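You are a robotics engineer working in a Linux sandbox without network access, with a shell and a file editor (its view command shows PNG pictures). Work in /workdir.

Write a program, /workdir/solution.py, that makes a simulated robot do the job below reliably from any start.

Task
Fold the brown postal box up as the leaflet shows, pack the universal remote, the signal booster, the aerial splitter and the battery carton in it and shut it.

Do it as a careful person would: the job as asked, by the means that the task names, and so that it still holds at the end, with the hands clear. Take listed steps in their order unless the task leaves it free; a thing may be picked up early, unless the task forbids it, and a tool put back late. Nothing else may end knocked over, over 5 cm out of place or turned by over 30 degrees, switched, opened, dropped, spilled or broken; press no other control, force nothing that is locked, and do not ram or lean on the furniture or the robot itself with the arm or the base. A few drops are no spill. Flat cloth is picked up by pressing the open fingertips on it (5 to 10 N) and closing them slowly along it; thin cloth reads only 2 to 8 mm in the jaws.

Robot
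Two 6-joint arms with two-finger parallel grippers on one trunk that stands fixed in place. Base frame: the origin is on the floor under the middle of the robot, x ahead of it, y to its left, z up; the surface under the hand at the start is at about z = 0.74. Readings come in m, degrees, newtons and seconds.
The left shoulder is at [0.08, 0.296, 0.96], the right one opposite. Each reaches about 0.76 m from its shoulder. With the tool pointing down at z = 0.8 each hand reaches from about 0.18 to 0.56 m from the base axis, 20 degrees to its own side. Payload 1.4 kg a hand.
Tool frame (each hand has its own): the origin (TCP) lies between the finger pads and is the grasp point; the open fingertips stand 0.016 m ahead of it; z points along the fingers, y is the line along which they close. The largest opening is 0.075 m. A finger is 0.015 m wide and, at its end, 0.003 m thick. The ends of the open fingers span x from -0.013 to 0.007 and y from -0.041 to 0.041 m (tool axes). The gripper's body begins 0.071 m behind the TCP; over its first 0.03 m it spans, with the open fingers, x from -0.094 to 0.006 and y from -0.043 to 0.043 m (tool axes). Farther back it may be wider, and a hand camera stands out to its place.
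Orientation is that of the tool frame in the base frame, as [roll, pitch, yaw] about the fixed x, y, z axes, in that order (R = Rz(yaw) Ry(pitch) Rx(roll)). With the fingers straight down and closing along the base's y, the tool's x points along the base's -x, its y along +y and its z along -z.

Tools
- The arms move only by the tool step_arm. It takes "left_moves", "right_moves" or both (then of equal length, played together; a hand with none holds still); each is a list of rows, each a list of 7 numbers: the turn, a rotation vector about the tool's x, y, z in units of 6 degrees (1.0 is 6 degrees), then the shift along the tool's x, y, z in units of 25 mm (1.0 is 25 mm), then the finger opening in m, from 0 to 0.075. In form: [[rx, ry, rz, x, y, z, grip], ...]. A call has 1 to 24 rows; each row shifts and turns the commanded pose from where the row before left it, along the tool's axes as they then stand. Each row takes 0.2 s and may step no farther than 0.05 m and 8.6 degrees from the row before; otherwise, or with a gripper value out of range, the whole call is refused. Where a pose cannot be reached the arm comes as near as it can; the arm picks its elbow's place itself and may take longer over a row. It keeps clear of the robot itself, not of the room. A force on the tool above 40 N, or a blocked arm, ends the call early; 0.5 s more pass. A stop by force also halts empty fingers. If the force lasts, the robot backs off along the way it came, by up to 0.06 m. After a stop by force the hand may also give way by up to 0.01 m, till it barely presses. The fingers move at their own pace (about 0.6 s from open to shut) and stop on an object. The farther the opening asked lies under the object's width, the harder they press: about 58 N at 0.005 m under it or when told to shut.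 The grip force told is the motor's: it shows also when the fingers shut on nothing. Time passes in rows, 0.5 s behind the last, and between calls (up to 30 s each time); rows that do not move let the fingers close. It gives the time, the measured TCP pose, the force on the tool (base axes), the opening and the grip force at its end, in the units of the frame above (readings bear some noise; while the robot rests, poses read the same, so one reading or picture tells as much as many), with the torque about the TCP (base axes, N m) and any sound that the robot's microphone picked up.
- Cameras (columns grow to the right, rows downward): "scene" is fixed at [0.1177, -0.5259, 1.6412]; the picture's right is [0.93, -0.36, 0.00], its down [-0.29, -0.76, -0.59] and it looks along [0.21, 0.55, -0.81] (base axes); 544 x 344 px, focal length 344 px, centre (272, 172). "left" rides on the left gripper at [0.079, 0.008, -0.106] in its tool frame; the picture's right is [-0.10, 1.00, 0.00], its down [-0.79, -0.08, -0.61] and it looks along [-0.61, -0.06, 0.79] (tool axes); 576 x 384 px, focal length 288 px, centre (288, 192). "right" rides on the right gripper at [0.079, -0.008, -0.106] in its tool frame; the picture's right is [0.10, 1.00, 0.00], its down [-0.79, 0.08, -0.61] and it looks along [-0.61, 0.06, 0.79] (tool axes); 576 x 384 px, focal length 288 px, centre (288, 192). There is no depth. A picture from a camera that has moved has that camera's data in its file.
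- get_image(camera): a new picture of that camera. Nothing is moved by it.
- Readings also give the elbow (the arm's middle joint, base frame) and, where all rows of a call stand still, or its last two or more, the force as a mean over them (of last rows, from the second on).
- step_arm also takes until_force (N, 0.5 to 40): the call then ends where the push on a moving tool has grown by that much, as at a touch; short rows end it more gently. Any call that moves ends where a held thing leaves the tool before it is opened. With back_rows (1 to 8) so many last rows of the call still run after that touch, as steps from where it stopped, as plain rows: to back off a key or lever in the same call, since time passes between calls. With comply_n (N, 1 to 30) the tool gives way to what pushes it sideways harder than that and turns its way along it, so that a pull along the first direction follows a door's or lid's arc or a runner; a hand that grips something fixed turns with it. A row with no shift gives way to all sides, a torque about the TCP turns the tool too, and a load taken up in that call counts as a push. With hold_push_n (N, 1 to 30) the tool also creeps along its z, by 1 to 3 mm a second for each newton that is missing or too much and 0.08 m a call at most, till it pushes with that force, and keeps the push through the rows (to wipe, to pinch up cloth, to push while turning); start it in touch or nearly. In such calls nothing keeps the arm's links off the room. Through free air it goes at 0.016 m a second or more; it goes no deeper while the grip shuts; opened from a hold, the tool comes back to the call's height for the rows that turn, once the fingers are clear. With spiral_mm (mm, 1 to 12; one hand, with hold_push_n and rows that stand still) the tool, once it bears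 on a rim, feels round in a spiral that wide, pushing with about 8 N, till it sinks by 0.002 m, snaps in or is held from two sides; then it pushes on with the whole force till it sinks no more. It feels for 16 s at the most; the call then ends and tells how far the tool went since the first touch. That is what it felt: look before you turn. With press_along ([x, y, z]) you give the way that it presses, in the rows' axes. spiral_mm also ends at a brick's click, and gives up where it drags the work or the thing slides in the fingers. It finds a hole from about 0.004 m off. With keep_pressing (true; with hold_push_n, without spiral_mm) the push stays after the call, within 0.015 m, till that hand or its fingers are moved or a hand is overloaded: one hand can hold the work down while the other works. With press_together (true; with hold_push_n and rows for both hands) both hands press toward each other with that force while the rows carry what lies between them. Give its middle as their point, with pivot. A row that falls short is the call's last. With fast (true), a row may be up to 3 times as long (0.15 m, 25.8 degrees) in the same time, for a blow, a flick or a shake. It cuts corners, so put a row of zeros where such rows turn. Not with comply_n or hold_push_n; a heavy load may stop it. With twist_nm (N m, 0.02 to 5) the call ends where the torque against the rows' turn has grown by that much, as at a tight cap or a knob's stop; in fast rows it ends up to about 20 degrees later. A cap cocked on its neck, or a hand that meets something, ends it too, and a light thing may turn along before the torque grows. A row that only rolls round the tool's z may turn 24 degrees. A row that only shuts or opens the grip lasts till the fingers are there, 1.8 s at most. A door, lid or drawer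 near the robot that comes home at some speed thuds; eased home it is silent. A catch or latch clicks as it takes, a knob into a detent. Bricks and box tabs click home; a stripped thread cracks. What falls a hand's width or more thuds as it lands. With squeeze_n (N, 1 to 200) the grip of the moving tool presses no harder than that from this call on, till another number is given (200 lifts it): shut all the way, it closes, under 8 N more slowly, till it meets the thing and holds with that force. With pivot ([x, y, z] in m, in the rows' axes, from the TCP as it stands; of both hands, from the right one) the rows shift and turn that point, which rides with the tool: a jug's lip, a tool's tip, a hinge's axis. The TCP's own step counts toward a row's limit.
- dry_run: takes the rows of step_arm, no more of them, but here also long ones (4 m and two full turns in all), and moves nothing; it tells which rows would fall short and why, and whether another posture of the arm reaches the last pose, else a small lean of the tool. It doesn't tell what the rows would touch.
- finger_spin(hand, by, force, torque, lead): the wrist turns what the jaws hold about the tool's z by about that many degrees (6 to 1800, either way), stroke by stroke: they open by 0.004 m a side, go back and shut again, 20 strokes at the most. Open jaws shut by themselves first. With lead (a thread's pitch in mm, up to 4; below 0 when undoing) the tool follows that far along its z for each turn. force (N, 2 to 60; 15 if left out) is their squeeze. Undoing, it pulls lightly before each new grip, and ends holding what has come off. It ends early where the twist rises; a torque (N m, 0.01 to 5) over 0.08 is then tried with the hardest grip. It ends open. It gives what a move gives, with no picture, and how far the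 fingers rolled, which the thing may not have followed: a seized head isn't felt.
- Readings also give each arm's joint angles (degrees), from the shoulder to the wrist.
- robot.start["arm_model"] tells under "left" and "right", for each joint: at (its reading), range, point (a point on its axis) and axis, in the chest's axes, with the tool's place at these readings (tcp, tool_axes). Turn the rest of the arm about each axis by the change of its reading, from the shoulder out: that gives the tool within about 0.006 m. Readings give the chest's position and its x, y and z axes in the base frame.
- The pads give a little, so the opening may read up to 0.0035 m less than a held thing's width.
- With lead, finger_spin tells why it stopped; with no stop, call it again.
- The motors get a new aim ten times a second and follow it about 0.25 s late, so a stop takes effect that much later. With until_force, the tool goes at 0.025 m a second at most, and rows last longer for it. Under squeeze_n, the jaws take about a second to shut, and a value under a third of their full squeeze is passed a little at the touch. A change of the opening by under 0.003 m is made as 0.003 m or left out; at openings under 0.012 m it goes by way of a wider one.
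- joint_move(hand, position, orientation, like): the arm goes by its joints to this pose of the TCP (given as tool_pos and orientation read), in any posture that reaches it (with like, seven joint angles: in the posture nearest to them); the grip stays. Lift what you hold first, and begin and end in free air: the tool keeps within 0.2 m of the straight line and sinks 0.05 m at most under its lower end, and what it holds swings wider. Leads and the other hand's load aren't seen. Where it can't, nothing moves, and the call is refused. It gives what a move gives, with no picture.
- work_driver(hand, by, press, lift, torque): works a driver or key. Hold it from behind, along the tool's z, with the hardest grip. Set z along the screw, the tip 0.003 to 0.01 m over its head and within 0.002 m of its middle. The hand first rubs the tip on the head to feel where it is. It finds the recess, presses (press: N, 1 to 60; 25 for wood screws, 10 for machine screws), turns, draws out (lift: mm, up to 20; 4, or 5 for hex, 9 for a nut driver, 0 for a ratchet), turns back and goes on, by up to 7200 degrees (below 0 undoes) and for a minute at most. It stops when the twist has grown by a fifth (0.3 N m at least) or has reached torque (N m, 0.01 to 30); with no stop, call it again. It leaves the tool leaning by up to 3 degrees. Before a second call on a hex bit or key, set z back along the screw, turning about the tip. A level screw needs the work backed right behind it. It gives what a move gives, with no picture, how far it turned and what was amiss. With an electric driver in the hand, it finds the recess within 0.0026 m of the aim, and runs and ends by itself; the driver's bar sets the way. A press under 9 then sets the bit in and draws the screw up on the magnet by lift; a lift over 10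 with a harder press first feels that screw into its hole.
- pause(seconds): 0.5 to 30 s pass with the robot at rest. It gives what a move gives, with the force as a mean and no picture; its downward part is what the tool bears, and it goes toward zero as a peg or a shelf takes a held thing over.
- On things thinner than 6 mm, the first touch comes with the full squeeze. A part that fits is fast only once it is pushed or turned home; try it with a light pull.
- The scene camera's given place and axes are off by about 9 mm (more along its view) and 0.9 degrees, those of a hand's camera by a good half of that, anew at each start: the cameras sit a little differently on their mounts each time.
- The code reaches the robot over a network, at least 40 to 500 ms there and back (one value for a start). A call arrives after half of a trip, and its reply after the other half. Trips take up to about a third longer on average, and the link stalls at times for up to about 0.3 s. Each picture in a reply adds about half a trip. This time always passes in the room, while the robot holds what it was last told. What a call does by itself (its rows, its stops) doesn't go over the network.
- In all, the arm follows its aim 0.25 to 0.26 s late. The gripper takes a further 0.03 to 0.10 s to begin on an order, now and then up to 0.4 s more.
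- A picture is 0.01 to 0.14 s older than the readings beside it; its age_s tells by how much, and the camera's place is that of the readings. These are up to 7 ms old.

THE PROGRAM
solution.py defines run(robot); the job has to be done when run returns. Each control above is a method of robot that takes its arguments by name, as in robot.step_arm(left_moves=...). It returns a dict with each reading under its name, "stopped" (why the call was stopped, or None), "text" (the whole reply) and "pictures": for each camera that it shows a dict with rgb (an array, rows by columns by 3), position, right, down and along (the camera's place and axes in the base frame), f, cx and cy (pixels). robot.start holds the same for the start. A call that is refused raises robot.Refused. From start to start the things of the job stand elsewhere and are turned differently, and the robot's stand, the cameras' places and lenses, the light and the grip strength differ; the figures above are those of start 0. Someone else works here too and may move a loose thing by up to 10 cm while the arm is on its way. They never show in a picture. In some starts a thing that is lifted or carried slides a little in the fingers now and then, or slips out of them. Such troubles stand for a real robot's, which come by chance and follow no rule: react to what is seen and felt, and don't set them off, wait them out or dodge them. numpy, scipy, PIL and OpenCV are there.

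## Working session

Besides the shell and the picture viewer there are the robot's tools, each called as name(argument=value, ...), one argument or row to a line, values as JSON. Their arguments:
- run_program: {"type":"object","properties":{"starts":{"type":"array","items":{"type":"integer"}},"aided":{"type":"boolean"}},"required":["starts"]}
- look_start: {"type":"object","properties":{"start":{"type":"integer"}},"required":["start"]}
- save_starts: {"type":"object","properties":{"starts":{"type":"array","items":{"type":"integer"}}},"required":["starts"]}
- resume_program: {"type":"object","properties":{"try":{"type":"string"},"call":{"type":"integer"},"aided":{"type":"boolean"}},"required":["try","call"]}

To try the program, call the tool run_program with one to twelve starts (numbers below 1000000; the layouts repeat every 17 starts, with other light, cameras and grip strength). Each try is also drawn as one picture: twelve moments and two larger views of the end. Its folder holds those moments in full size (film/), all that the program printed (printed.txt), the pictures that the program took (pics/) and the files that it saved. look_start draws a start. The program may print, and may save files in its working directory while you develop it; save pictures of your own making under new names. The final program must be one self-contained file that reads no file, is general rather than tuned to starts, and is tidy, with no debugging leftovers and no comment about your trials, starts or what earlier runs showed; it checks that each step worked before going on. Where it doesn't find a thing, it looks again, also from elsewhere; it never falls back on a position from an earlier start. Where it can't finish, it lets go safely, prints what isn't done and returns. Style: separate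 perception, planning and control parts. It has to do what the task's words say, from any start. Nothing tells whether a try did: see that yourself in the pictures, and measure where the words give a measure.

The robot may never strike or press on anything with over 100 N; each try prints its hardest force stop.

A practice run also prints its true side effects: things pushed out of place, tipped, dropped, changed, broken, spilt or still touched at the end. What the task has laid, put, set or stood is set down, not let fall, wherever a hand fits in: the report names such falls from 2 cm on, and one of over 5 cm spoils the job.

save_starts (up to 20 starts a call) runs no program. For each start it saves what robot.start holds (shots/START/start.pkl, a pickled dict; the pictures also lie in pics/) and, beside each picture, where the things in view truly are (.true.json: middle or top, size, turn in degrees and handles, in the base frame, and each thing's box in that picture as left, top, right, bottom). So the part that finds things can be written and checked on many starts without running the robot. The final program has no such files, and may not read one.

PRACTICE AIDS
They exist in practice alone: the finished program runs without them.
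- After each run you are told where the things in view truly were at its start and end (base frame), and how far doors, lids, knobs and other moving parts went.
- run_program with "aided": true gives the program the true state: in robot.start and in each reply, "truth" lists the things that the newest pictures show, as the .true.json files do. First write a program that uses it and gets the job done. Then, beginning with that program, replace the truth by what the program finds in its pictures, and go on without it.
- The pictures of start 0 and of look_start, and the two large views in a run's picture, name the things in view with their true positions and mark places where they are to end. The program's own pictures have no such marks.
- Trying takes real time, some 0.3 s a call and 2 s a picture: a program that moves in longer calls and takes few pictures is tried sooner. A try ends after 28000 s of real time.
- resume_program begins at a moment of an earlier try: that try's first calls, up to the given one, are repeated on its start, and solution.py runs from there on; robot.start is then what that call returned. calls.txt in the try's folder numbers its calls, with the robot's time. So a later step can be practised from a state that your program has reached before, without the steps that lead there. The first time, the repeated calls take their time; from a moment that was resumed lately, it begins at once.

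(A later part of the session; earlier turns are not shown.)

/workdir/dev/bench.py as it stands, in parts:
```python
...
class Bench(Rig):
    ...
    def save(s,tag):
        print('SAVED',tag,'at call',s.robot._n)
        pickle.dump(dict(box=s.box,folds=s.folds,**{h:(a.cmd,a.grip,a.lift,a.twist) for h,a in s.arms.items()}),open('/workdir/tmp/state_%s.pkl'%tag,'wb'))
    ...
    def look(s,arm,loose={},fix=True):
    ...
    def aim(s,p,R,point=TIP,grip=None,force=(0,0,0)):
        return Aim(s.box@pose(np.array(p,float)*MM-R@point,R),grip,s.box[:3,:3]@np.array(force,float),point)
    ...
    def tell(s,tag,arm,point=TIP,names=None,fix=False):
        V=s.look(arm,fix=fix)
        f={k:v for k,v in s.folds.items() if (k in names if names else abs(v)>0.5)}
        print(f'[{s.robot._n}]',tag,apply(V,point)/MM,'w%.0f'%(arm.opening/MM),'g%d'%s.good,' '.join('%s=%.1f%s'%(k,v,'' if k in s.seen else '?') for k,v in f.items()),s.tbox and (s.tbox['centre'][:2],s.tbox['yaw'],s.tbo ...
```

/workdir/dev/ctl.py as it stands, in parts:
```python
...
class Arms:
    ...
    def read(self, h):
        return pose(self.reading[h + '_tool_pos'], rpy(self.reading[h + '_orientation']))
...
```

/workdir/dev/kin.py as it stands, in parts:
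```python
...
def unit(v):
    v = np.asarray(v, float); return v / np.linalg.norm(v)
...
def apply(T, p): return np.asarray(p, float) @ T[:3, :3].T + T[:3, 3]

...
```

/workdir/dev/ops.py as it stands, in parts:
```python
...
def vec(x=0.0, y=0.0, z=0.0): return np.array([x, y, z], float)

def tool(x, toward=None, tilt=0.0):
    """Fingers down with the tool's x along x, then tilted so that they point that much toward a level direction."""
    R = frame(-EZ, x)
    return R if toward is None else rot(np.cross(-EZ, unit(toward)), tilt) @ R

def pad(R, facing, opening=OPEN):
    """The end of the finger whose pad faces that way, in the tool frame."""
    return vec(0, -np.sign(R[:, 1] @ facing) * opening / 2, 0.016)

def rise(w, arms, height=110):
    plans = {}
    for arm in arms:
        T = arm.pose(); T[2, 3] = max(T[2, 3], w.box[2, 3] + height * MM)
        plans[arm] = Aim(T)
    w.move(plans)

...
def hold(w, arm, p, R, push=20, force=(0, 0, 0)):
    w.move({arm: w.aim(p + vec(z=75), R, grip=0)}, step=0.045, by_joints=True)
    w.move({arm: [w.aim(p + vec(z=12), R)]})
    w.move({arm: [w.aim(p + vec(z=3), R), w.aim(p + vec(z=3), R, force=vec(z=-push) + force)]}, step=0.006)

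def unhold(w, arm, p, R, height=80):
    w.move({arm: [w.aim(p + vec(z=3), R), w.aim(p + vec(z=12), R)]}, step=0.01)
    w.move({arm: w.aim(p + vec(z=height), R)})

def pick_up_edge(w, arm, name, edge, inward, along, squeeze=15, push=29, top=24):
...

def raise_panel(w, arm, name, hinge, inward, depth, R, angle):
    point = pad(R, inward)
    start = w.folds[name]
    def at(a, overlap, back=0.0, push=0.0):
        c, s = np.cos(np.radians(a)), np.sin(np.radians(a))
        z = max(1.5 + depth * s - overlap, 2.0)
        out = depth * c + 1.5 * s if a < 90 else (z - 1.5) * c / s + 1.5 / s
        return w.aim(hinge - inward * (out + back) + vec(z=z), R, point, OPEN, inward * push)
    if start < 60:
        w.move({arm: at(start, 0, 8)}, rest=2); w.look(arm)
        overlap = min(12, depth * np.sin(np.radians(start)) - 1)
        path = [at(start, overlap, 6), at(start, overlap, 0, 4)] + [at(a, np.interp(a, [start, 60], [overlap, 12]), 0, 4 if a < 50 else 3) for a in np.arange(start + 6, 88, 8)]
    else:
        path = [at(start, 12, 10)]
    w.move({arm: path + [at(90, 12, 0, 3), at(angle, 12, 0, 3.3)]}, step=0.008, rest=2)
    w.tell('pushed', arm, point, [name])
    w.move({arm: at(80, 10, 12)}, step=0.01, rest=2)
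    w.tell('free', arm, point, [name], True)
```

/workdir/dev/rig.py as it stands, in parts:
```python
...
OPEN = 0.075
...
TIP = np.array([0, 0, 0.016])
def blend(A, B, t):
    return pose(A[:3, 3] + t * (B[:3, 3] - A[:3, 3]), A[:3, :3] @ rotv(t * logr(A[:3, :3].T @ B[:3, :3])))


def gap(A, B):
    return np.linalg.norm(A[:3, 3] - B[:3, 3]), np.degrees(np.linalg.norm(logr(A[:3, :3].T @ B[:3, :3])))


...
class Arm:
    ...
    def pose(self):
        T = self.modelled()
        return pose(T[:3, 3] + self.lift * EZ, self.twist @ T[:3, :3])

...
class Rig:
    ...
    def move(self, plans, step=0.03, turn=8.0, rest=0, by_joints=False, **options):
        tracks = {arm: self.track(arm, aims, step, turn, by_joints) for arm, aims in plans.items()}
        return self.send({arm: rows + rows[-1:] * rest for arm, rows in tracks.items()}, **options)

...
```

View /workdir/tmp/a.png

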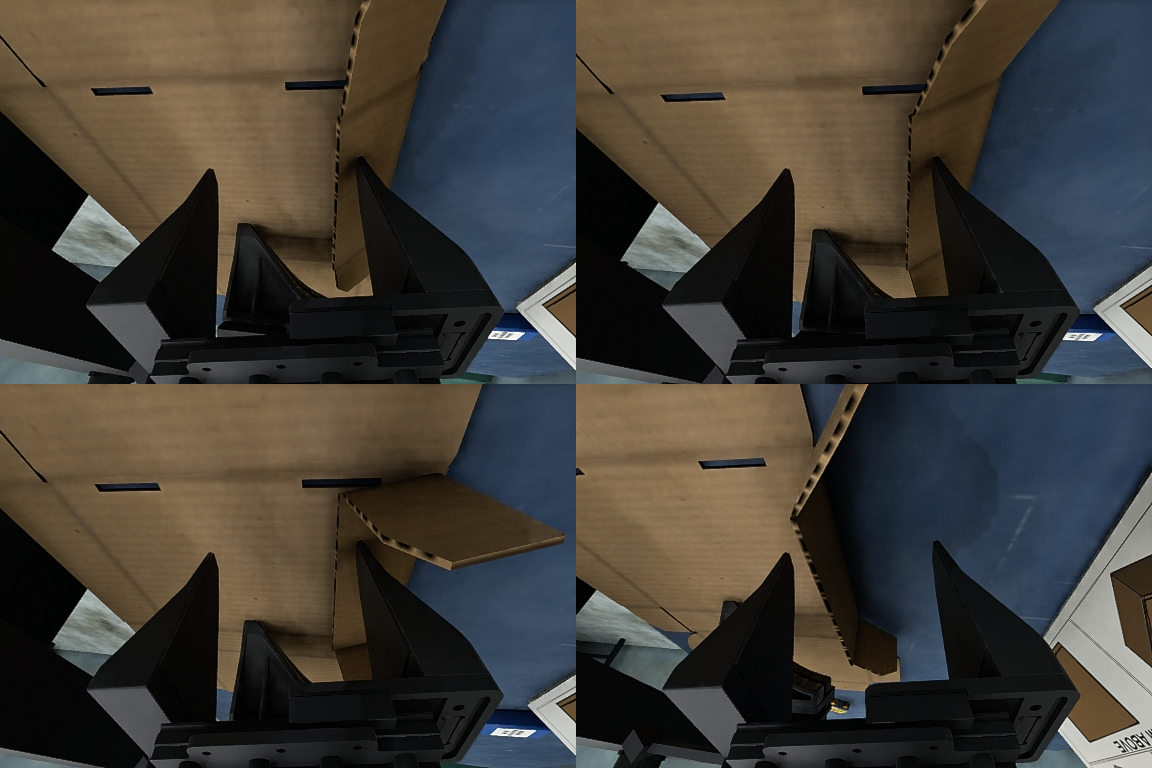

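```bash
cd /workdir; python3 - <<'EOF'
s=open('dev/ops.py').read()
s=s[:s.index('def raise_panel')]
s+='''def cs(deg): return np.cos(np.radians(deg)), np.sin(np.radians(deg))

def raise_panel(w, arm, name, hinge, inward, depth, R, angle, last_push=7):
    point = pad(R, inward)
    start = w.folds[name]
    hinge = hinge + vec(z=1.5)
    def beside(a, overlap, back=0.0, push=0.0):
        c, s = cs(a)
        return w.aim(hinge - inward * (depth * c + 1.5 * s + back) + vec(z=max(depth * s - overlap, 0.5)), R, point, OPEN, inward * push)
    def on(a, push, off=1.5):
        c, s = cs(a); n = inward * s + EZ * c
        return w.aim(hinge + (depth - 12) * (EZ * s - inward * c) - n * off, R, point, OPEN, n * push)
    w.move({arm: beside(start, 0, 9)}, rest=2); w.look(arm)
    overlap = min(14, depth * cs(start)[1] - 1)
    path = [beside(start, overlap, 6), beside(start, overlap, 0, 4)]
    path += [beside(a, np.interp(a, [start, start + 40], [overlap, 14]), 0, 4) for a in np.arange(start + 7, 80, 9)]
    path += [on(a, 2 + a / 35) for a in np.arange(88, angle, 12)] + [on(angle, last_push)]
    w.move({arm: path}, step=0.012, rest=2)
    w.tell('pushed', arm, point, [name])
    w.move({arm: [on(a, 0, 3) for a in np.arange(angle - 15, 95, -15)] + [beside(60, 10, 6)]}, step=0.015, rest=2)
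    w.tell('free', arm, point, [name], True)

def drag(w, spots, goal, push=14):
    """spots: {arm: (place, R)}"""
    w.move({arm: w.aim(p + vec(z=75), R, grip=0) for arm, (p, R) in spots.items()}, step=0.045, by_joints=True)
    w.move({arm: [w.aim(p + vec(z=12), R)] for arm, (p, R) in spots.items()})
    w.move({arm: [w.aim(p + vec(z=3), R), w.aim(p + vec(z=3), R, force=vec(z=-push))] for arm, (p, R) in spots.items()}, step=0.006)
    start = w.box; plans = {arm: [] for arm in spots}
    n = int(max(gap(start, goal)[0] / 0.012, gap(start, goal)[1] / 3)) + 1
    for k in range(1, n + 1):
        w.box = blend(start, goal, k / n)
        for arm, (p, R) in spots.items():
            way = apply(inv(w.box) @ blend(start, goal, k / n + 0.01), p * MM) - p * MM
            plans[arm].append(w.aim(p + vec(z=3), R, force=vec(z=-push) + 0.3 * push * unit(way)))
    w.move(plans, step=0.015, rest=1)
    w.move({arm: [w.aim(p + vec(z=3), R, force=vec(z=-push)), w.aim(p + vec(z=3), R), w.aim(p + vec(z=12), R)] for arm, (p, R) in spots.items()}, step=0.01)
    w.move({arm: w.aim(p + vec(z=90), R) for arm, (p, R) in spots.items()}, rest=1)

def fold_ear(w, arm, s, e, jaws=18):
    name = ('front ear' if e < 0 else 'back ear') + '+-'[s < 0]
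    R = tool(e * EY, -e * EY, 15); H = vec(s * 101.5, e * 78.3)
    def at(a, z=33, opening=OPEN, push=0.0, off=None):
        c, sn = cs(a); d, n = vec(-s * sn, e * c), vec(-s * c, -e * sn)
        off = np.interp(a, [0, 90, 160], [6, 10, 1.5]) if off is None else off
        return w.aim(H + 38 * d - off * n + vec(z=z), R, pad(R, vec(s), opening), opening, n * push)
    start = w.folds[name]
    w.move({arm: at(start, 85, off=20)}, step=0.045, by_joints=True, rest=2); w.look(arm)
    path = [at(start, off=20)] + [at(a, push=1.5) for a in np.arange(start, 125, 15)]
    w.move({arm: path}, step=0.015)
    def clamp(opening, z=33, shift=0):
        return w.aim(vec(s * (103 - shift), e * 42, z), R, pad(R, vec(-s), opening * MM), opening * MM)
    w.move({arm: [clamp(55, shift=-16), clamp(38, shift=-6), clamp(26), clamp(jaws)]}, step=0.008, rest=3)
    w.tell('clamped', arm, TIP, [name, 'side' + name[-1]])
    w.move({arm: [clamp(36, shift=-3), clamp(50, 38, -5), clamp(55, 60, -5), clamp(55, 110, -5)]}, step=0.02, rest=2)
    w.tell('free', arm, TIP, [name, 'side' + name[-1]], True)

def lift_front(w, arm):
    R = tool(vec(-w.far), EY, 55); point = pad(R, EY) + vec(y=0.0015) * np.sign(pad(R, EY)[1])
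    def at(a, back=0.0, z=0.0, force=(0, 0, 0)):
        c, s = cs(a)
        return w.aim(vec(0, -81.7 - 103.6 * c - back, 103.6 * s + z + 1.2), R, point, OPEN, force)
    w.move({arm: at(0, 10, 70)}, step=0.045, by_joints=True)
    for z in (16, 8):
        w.move({arm: at(0, 7, z)}, rest=2); w.look(arm)
    w.move({arm: [at(0, 5), at(0, 4, force=(0, 0, -2.5)), at(0, force=(0, 9, -2))]}, step=0.005, rest=1)
    w.tell('butt', arm, point, ['front'])
    w.move({arm: [at(a, force=(0, np.interp(a, [5, 25, 45], [9, 5, 3]), 1)) for a in (2, 5, 10, 16, 23, 30, 38, 46)]}, step=0.015)
    w.tell('lifted', arm, point, ['front', 'rim', 'inner'])
    w.move({arm: [at(40, 12), at(25, 25)]}, rest=2)
    w.tell('free', arm, point, ['front', 'rim', 'inner'], True)

def roll_front(w, arm):
    names = ['front', 'rim', 'inner']
    def at(y, z, tilt, opening, force=(0, 0, 0)):
        R = tool(vec(-w.far), EY, tilt)
        return w.aim(vec(0, y, z), R, pad(R, -EY, opening * MM), opening * MM, force)
    def rising(a):
        c, s = cs(a)
        return at(-81.7 - 80 * c - 5 * s, 1.5 + 80 * s - 5 * c, np.interp(a, [30, 90], [45, 15]), 0, vec(0, s, c) * 2.5)
    def rolling(a, opening, tilt=10):
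        c, s = cs(a); off = np.interp(a, [0, 90], [5, 1.5])
        return at(-79 + 32 * s - off * c, 53 + 32 * c + off * s, tilt, opening, vec(0, c, -s) * np.interp(a, [0, 40, 100, 130], [3, 5, 5, 2]))
    w.move({arm: [at(-205, 30, 45, 0), at(-200, 14, 45, 0)]}, rest=2)
    w.move({arm: [at(-170, 16, 45, 0)] + [rising(a) for a in np.arange(20, 91, 10)]}, step=0.015, rest=1)
    w.tell('up', arm, TIP, names + ['front ear+', 'front ear-'])
    w.move({arm: [rolling(a, o) for a, o in ((15, 0), (30, 20), (45, 35), (60, 45), (75, 50), (90, 52))]}, step=0.01, rest=1)
    w.tell('over', arm, TIP, names + ['front ear+', 'front ear-'])
    w.move({arm: [rolling(a, o) for a, o in ((105, 50), (120, 42), (135, 31))]}, step=0.008, rest=1)
    w.tell('down', arm, TIP, names + ['front ear+', 'front ear-'])
    w.move({arm: [at(-62, 24, 7, 22), at(-68, 22, 3, 15), at(-73.4, 22, 0, 9.8)]}, step=0.006, rest=1)
    a = at(-73.4, 22, 0, 9.8); a.grip = 0
    w.move({arm: a}, rest=4, squeeze_n=25)
    w.tell('clamp', arm, TIP, names + ['front ear+', 'front ear-'])
    w.move({arm: [at(-58, 22, 0, 50), at(-58, 100, 0, 50)]}, rest=2)
    w.tell('free', arm, TIP, None, True)
'''
open('dev/ops.py','w').write(s)
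EOF
cat > solution.py <<'EOF'
import sys; sys.path.insert(0,'/workdir/dev')
from bench import *
from ops import *
def side(w,s):
    F,L=w.F,w.L; inward=vec(-s); name='side'+'+-'[s<0]
    pick_up_edge(w,F,name,vec(s*150.8,-20),inward,-EY)
    RH=tool(vec(-w.far),-EY,32); p=vec(-s*15,55)
    R=tool(-EY,inward*8+EY*15,17)
    w.move({F:w.aim(vec(s*160,-35,25),R,pad(R,inward))})
    hold(w,L,p,RH)
    raise_panel(w,F,name,vec(s*101.5,-35),inward,49.3,R,174)
    rise(w,[F]); unhold(w,L,p,RH)
def run(robot):
    w=Bench(robot); F,L=w.F,w.L
    side(w,w.far)
    drag(w,{F:(vec(20,-110),tool(vec(-w.far),EY,20)),L:(vec(20,190),tool(vec(-w.far),-EY,20))},pose([0.37,0.06,0.74],rot(EZ,180)))
    w.tell('dragged',F,fix=True); w.save('a')
    side(w,-w.far); w.save('b')
    RH=tool(vec(-w.far),-EY,32); p=vec(0,55)
    hold(w,L,p,RH)
    for s in (-1,1): fold_ear(w,F,s,-1)
    w.save('c')
EOF
```

```text
(no output)
```

run_program(
  starts=[0],
  aided=true,
)

```text
start 0: the program ran to its end; ended at 115 s after 70 calls; force stops 0; side effects: wj box is still touched; picture: runs/016_start0/film.png
truly, at the start (base frame, m): brown postal box middle [0.321, 0.082, 0.741], turned -177.0 degrees; universal remote middle [0.435, 0.46, 0.749], turned -163.0 degrees; brown postal box inside top [0.321, 0.081, 0.743], turned -177.0 degrees; signal booster middle [0.614, -0.173, 0.751], turned -76.0 degrees; aerial splitter middle [0.363, -0.322, 0.748], turned 140.0 degrees; battery carton middle [0.243, 0.437, 0.748], turned -157.0 degrees; brown postal box inner wall middle [0.312, 0.244, 0.741], turned to -0.0 degrees (shut 90.0, open 0.0); brown postal box wall top middle [0.314, 0.216, 0.741], turned to -0.0 degrees (shut 90.0, open 0.0); brown postal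 box lid flap middle [0.337, -0.221, 0.741], turned to 0.0 degrees (shut 90.0, open 0.0); brown postal box front wall middle [0.315, 0.188, 0.741], turned to -0.0 degrees (shut 90.0, open 0.0); brown postal box left front ear middle [0.441, 0.196, 0.741], turned to -0.0 degrees (shut 90.0, open 0.0); brown postal box right front ear middle [0.189, 0.183, 0.741], turned to -0.0 degrees (shut 90.0, open 0.0); brown postal box left side middle [0.447, 0.089, 0.741], turned to 0.0 degrees (shut 90.0, open 0.0); brown postal box right side middle [0.195, 0.075, 0.741], turned to 0.0 degrees (shut 90.0, open 0.0); brown postal box right lid wing middle [0.217, -0.134, 0.741], turned to 0.0 degrees (shut 90.0, open 0.0); brown postal box lid middle [0.332, -0.125, 0.741], turned to 0.0 degrees (shut 90.0, open 0.0)
truly, at the end (base frame, m): brown postal box middle [0.387, 0.054, 0.741], turned -180.0 degrees; universal remote middle [0.435, 0.46, 0.749], turned -163.0 degrees; brown postal box inside top [0.387, 0.053, 0.743], turned -180.0 degrees; signal booster middle [0.614, -0.173, 0.751], turned -76.0 degrees; aerial splitter middle [0.363, -0.322, 0.748], turned 140.0 degrees; battery carton middle [0.243, 0.437, 0.748], turned -157.0 degrees; brown postal box back wall middle [0.388, -0.052, 0.741], turned to 0.0 degrees (shut 90.0, open 0.0); brown postal box left back ear middle [0.496, -0.051, 0.765], turned to -2.2 degrees (shut 90.0, open 0.0); brown postal box left side middle [0.495, 0.055, 0.765], turned to 75.5 degrees (shut 90.0, open 0.0); brown postal box right back ear middle [0.262, -0.052, 0.742], turned to 0.1 degrees (shut 90.0, open 0.0); brown postal box lid middle [0.388, -0.153, 0.741], turned to -0.0 degrees (shut 90.0, open 0.0); brown postal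 box right side middle [0.261, 0.054, 0.742], turned to 0.3 degrees (shut 90.0, open 0.0); brown postal box right front ear middle [0.26, 0.161, 0.742], turned to 0.0 degrees (shut 90.0, open 0.0); brown postal box front wall middle [0.386, 0.161, 0.742], turned to 0.0 degrees (shut 90.0, open 0.0); brown postal box wall top middle [0.386, 0.189, 0.742], turned to 0.1 degrees (shut 90.0, open 0.0); brown postal box left lid wing middle [0.504, -0.155, 0.742], turned to 0.1 degrees (shut 90.0, open 0.0)
truly, parts that move: brown postal box inner wall turns from 90 (shut) to 0 (open) degrees: -0 at the start, -0 to -0 on the way, -0 at the end; brown postal box wall top turns from 90 (shut) to 0 (open) degrees: -0 at the start, -0 to 0.1 on the way, 0.1 at the end; brown postal box lid flap turns from 90 (shut) to 0 (open) degrees: 0 at the start, 0 to 0 on the way, 0 at the end; brown postal box front wall turns from 90 (shut) to 0 (open) degrees: -0 at the start, -0 to -0 on the way, 0 at the end; brown postal box left front ear turns from 90 (shut) to 0 (open) degrees: -0 at the start, -15.5 to -0 on the way, -2.2 at the end; brown postal box right front ear turns from 90 (shut) to 0 (open) degrees: -0 at the start, -0 to -0 on the way, 0 at the end; brown postal box left side turns from 90 (shut) to 0 (open) degrees: 0 at the start, 0 to 141.8 on the way, 75.5 at the end; brown postal box right side turns from 90 (shut) to 0 (open) degrees: 0 at the start, 0 to 0.3 on the way, 0.3 at the end
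[9] rolled [-81.1 -21.5   1.2] w66 g39 side-=39.2 ([0.323, 0.083], -177.0, 0)
[11] let go [-84.2 -19.7  32.2] w75 g117 side-=14.3 ([0.323, 0.082], -177.0, 0)
[19] pushed [-87.7 -36.2  16.5] w75 g55 side-=141.8 ([0.322, 0.083], -177.0, 0)
[21] free [-133.7  -35.4   32.6] w75 g91 side-=75.9 ([0.322, 0.083], -177.0, 0)
[31] dragged [   9.5 -106.3   87.3] w0 g156 side-=75.9? front ear-=-2.2 back ear-=-2.2? ([0.36, 0.067], -178.0, 0)
SAVED a at call 31
[39] rolled [ 84.  -18.1   2.6] w39 g39 side+=0.3 ([0.377, 0.057], -179.0, 0)
[41] let go [ 87.1 -27.7  38.9] w75 g110 side+=0.3 ([0.387, 0.054], -180.0, 0)
[49] pushed [ 52.2 -39.7  19.9] w75 g94 side+=0.3 ([0.387, 0.054], -180.0, 0)
[51] free [125.3 -38.7  40.8] w75 g127 side+=0.3 ([0.387, 0.054], -180.0, 0)
SAVED b at call 54
[62] clamped [-103.5  -40.8   57.8] w19 g93 side-=75.5 front ear-=-2.2 ([0.387, 0.054], -180.0, 0)
[64] free [-85.4 -40.  127.7] w55 g140 side-=75.5 front ear-=-2.2 ([0.387, 0.054], -180.0, 0)
[69] clamped [ 85.1 -43.8  46.1] w18 g89 side+=0.3 front ear+=0.0 ([0.387, 0.054], -180.0, 0)
[71] free [ 74.8 -40.5 122.4] w55 g165 side+=0.3 front ear+=0.0 ([0.387, 0.054], -180.0, 0)
SAVED c at call 71
```

```bash
cd /workdir && ls dev runs | head -80
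```

```text
dev:
__pycache__
bench.py
boxmodel.py
ctl.py
dbg.py
exp.py
kin.py
ops.py
rig.py
see.py

runs:
002_start0
003_start0
004_start0
005_start0
006_start0
007_start0
008_start0
009_start0
010_start0
011_start0
012_start0
013_start0
014_start0
015_start0
016_start0
```

```bash
cd /workdir && cat dev/kin.py dev/boxmodel.py dev/rig.py
```

```text
import numpy as np
from scipy.spatial.transform import Rotation as Rot

EX, EY, EZ = np.eye(3)

def rpy(a): return Rot.from_euler('xyz', a, degrees=True).as_matrix()
def to_rpy(R): return Rot.from_matrix(R).as_euler('xyz', degrees=True)
def rotv(v): return Rot.from_rotvec(v).as_matrix()
def logr(R): return Rot.from_matrix(R).as_rotvec()
def rot(axis, deg): return rotv(np.asarray(axis, float) * np.radians(deg))
def unit(v):
    v = np.asarray(v, float); return v / np.linalg.norm(v)
def frame(z, x):
    z = unit(z); x = np.asarray(x, float); x = unit(x - z * (x @ z)); return np.c_[x, np.cross(z, x), z]
def pose(p, R):
    T = np.eye(4); T[:3, :3] = R; T[:3, 3] = p; return T
def inv(T): return pose(-T[:3, :3].T @ T[:3, 3], T[:3, :3].T)
def apply(T, p): return np.asarray(p, float) @ T[:3, :3].T + T[:3, 3]

SIDE = {'left': 1.0, 'right': -1.0}
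UPPER, FORE, FORE_BEND, WRIST, HAND, HAND_OFF = 0.264, 0.2523, 13.76, 0.074, 0.167, 0.044
LIMITS = np.array([[-148, 173], [-88, 118], [2, 175], [-88, 88], [2, 178], [-118, 118]], float)

def links(hand, q):
    """Shoulder, elbow, wrist pitch and wrist yaw points and the tool pose for six joint angles."""
    s = SIDE[hand]
    B = rot(EZ, -s * q[0])
    shoulder = np.array([0.06, 0.3 * s, 0.96]) + 0.02 * B[:, 0]
    elbow = shoulder + UPPER * (B @ rot(EY, q[1]))[:, 2]
    wrist = elbow + FORE * (B @ rot(EY, q[1] + q[2] - FORE_BEND))[:, 2]
    P = B @ rot(EY, q[1] + q[2] + q[3])
    knuckle = wrist + WRIST * P[:, 2]
    R = P @ rot(EX, -s * (q[4] - 90)) @ rot(EZ, -s * q[5])
    return shoulder, elbow, wrist, knuckle, pose(knuckle + HAND * R[:, 2] + HAND_OFF * R[:, 0], R)

def fk(hand, q): return links(hand, q)[4]

def ik(hand, T):
    s = SIDE[hand]; R = T[:3, :3]
    k = T[:3, 3] - HAND * R[:, 2] - HAND_OFF * R[:, 0] - [0.06, 0.3 * s, 0.96]
    az = np.degrees(np.arctan2(k[1], k[0]))
    L = rot(EZ, -az) @ R
    z = L[:, 2]
    side = -np.degrees(np.arcsin(np.clip(z[1], -1, 1)))
    pitch = np.degrees(np.arctan2(z[0], z[2])) % 360
    M = (rot(EY, pitch) @ rot(EX, side)).T @ L
    roll = np.degrees(np.arctan2(M[1, 0], M[0, 0]))
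    r = np.hypot(k[0], k[1]) - 0.02 - WRIST * np.sin(np.radians(pitch))
    h = k[2] - WRIST * np.cos(np.radians(pitch))
    c = (r * r + h * h - UPPER ** 2 - FORE ** 2) / (2 * UPPER * FORE)
    if abs(c) > 1: return None
    bend = np.arccos(c)
    lean = np.degrees(np.arctan2(r, h) - np.arctan2(FORE * np.sin(bend), UPPER + FORE * np.cos(bend)))
    elbow = np.degrees(bend) + FORE_BEND
    return np.array([-s * az, lean, elbow, pitch - lean - elbow, 90 - s * side, -s * roll])

def margin(hand, T):
    q = ik(hand, T)
    if q is None: return -99.0
    m = np.minimum(q - LIMITS[:, 0], LIMITS[:, 1] - q)
    m[2] = min(m[2], q[2] - FORE_BEND - 15)
    return m.min()

def jacobian(hand, q):
    T = fk(hand, q); J = np.zeros((6, 6))
    for i in range(6):
        U = fk(hand, q + 1e-3 * np.eye(6)[i])
        J[:, i] = np.r_[U[:3, 3] - T[:3, 3], logr(U[:3, :3] @ T[:3, :3].T)] / np.radians(1e-3)
    return J
from kin import *

MM = 0.001
CARD = 3.0          # thickness of the card, mm


def _both(half):
    """A panel's outline from the half of it that has x > 0."""
    return list(half) + [(-x, y) for x, y in reversed(half)]


def _panels():
    """name: (parent, point on the crease, crease axis, outline), in mm on the flat blank, whose y points to the lid."""
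    panels = {
        'base': (None, (0, 0), EX, _both([(103, -81.7), (103, 81.6)])),
        'front': ('base', (0, -81.7), -EX, _both([(103, -130.7), (103, -81.7)])),
        'rim': ('front', (0, -130.7), -EX, _both([(99, -137.5), (99, -130.7)])),
        'inner': ('rim', (0, -137.5), -EX, _both([(39, -185.3), (41, -188.3), (71, -188.3), (73, -185.3),
                                                  (96.1, -185.3), (98.9, -137.5)])),
        'back': ('base', (0, 81.6), EX, _both([(103, 81.6), (103, 130.6)])),
        'lid': ('back', (0, 130.6), EX, _both([(96.8, 130.6), (96.8, 283.5)])),
        'flap': ('lid', (0, 283.5), EX, _both([(92.7, 283.5), (80.8, 325)])),
    }
    for s, tag in ((1, '+'), (-1, '-')):
        def flip(points):
            return [(s * x, y) for x, y in points][::s]
        panels['side' + tag] = ('base', (s * 101.5, 0), -s * EY,
                                flip([(101.5, -78.3), (150.8, -78.3), (150.8, 78.3), (101.5, 78.3)]))
        panels['front ear' + tag] = ('side' + tag, (0, -78.3), -EX,
                                     flip([(104, -139), (138.6, -139), (148.8, -118.7), (148.8, -78.3), (104, -78.3)]))
        panels['back ear' + tag] = ('side' + tag, (0, 78.3), EX,
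                                    flip([(104, 78.3), (149, 78.3), (149, 114.6), (138.9, 134.8), (104, 134.7)]))
        panels['wing' + tag] = ('lid', (s * 96.8, 0), -s * EY,
                                flip([(96.8, 136), (112.6, 142.6), (125.5, 157.7), (138.4, 181.7), (138.4, 261.5),
                                      (96.8, 278.2)]))
    return {n: (p, np.array([*c, CARD / 2]) * MM, a, np.array(o, float) * MM) for n, (p, c, a, o) in panels.items()}


PANELS = _panels()
NAMES = list(PANELS)
FLAT = {name: 0.0 for name in NAMES}


def panel_poses(folds):
    """Where each panel's flat coordinates lie in the box frame, for the given fold angles."""
    poses = {}
    for name, (parent, point, axis, _) in PANELS.items():
        R = rot(axis, folds[name])
        poses[name] = poses[parent] @ pose(point - R @ point, R) if parent else np.eye(4)
    return poses


def within(outline, p):
    """Which of the points p lie in the polygon."""
    a, b = outline, np.roll(outline, -1, 0)
    x, y = p[..., 0, None], p[..., 1, None]
    crosses = (a[:, 1] > y) != (b[:, 1] > y)
    at = a[:, 0] + (y - a[:, 1]) * (b[:, 0] - a[:, 0]) / np.where(a[:, 1] == b[:, 1], 1, b[:, 1] - a[:, 1])
    return (crosses & (x < at)).sum(-1) % 2 == 1
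from see import *
import pickle
HANDS = ('left', 'right')
OPEN = 0.075
SERVO = np.array([300, 300, 300, 15, 15, 6.0])      # joint stiffness, N m per radian
TIP = np.array([0, 0, 0.016])


def blend(A, B, t):
    return pose(A[:3, 3] + t * (B[:3, 3] - A[:3, 3]), A[:3, :3] @ rotv(t * logr(A[:3, :3].T @ B[:3, :3])))


def gap(A, B):
    return np.linalg.norm(A[:3, 3] - B[:3, 3]), np.degrees(np.linalg.norm(logr(A[:3, :3].T @ B[:3, :3])))


class Trouble(Exception):
    pass


class Aim:
    """A wanted tool pose in the base frame, with the opening and the force that a point of the tool is to exert."""

    def __init__(self, T, grip=None, force=(0, 0, 0), point=TIP):
        self.T, self.grip, self.force, self.point = T, grip, np.array(force, float), np.array(point, float)


class Arm:
    def __init__(self, name, reading):
        self.name = name
        self.offsets = np.zeros(6)
        self.mount = None
        self.lift, self.twist = 0.0, np.eye(3)
        self.update(reading)
        self.cmd = self.read
        self.grip = self.opening if self.opening > 0.006 else 0.0
        self.grip = min(self.grip, OPEN)

    def update(self, reading):
        get = lambda key: reading[f'{self.name}_{key}']
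        self.read = pose(get('tool_pos'), rpy(get('orientation')))
        self.joints = ik(self.name, self.read)
        if self.joints is None:
            self.joints = np.delete(get('joint angles'), 2)
        self.opening, self.squeeze = get('opening'), get('grasp_force')
        self.force = np.array(reading.get(f'{self.name}_mean force', get('wrist_force')))

    def modelled(self):
        return fk(self.name, self.joints + self.offsets)

    def pose(self):
        T = self.modelled()
        return pose(T[:3, 3] + self.lift * EZ, self.twist @ T[:3, :3])

    def command(self, aim):
        T = pose(aim.T[:3, 3] - self.lift * EZ, self.twist.T @ aim.T[:3, :3])
        q = ik(self.name, T)
        if q is None:
            raise Trouble(f'the {self.name} arm cannot reach {T[:3, 3].round(3)}')
        if margin(self.name, T) < 0: print('LIMIT', self.name, q.round())
        torque = jacobian(self.name, q).T @ np.r_[aim.force, np.cross(T[:3, :3] @ aim.point, aim.force)]
        return fk(self.name, q - self.offsets + np.degrees(torque / SERVO))


class Rig:
    def __init__(self, robot):
        self.robot = robot
        self.reading = robot.start
        self.arms = {name: Arm(name, robot.start) for name in HANDS}

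    def note(self, reading):
        self.reading = reading
        for arm in self.arms.values():
            arm.update(reading)

    def send(self, tracks, **options):
        """Plays {arm: [(commanded pose, opening), ...]}, one row each; returns why it was stopped, if it was."""
        count = max(len(track) for track in tracks.values())
        tracks = {arm: track + track[-1:] * (count - len(track)) for arm, track in tracks.items()}
        for start in range(0, count, 24):
            rows = {}
            for arm, track in tracks.items():
                rows[arm.name + '_moves'] = []
                for T, grip in track[start:start + 24]:
                    D = inv(arm.cmd) @ T
                    arm.cmd, arm.grip = T, float(np.clip(grip, 0, OPEN))
                    rows[arm.name + '_moves'].append([*map(float, np.degrees(logr(D[:3, :3])) / 6), *map(float, D[:3, 3] / 0.025), arm.grip])
            self.note(self.robot.step_arm(**rows, **options))
            if self.reading['stopped']:
                print('STOP', self.robot._n, self.reading['stopped'])
                for arm in tracks:
                    arm.cmd = arm.read
                return self.reading['stopped']
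        return None

    def track(self, arm, aims, step, turn, by_joints):
        rows, last, grip = [], arm.cmd, arm.grip
        for aim in aims if isinstance(aims, list) else [aims]:
            T, grip = arm.command(aim), grip if aim.grip is None else aim.grip
            a, b = ik(arm.name, last), ik(arm.name, T)
            for count in range(1, 200):
                ts = np.arange(count + 1) / count
                way = [fk(arm.name, a + t * (b - a)) if by_joints else blend(last, T, t) for t in ts]
                if all(d <= step and angle <= turn for d, angle in map(gap, way, way[1:])):
                    break
            rows += [(P, grip) for P in way[1:]]
            last = T
        return rows

    def move(self, plans, step=0.03, turn=8.0, rest=0, by_joints=False, **options):
        tracks = {arm: self.track(arm, aims, step, turn, by_joints) for arm, aims in plans.items()}
        return self.send({arm: rows + rows[-1:] * rest for arm, rows in tracks.items()}, **options)

    def picture(self, camera):
        self.shot = self.robot.get_image(camera=camera)
        return self.shot['pictures'][camera]
```

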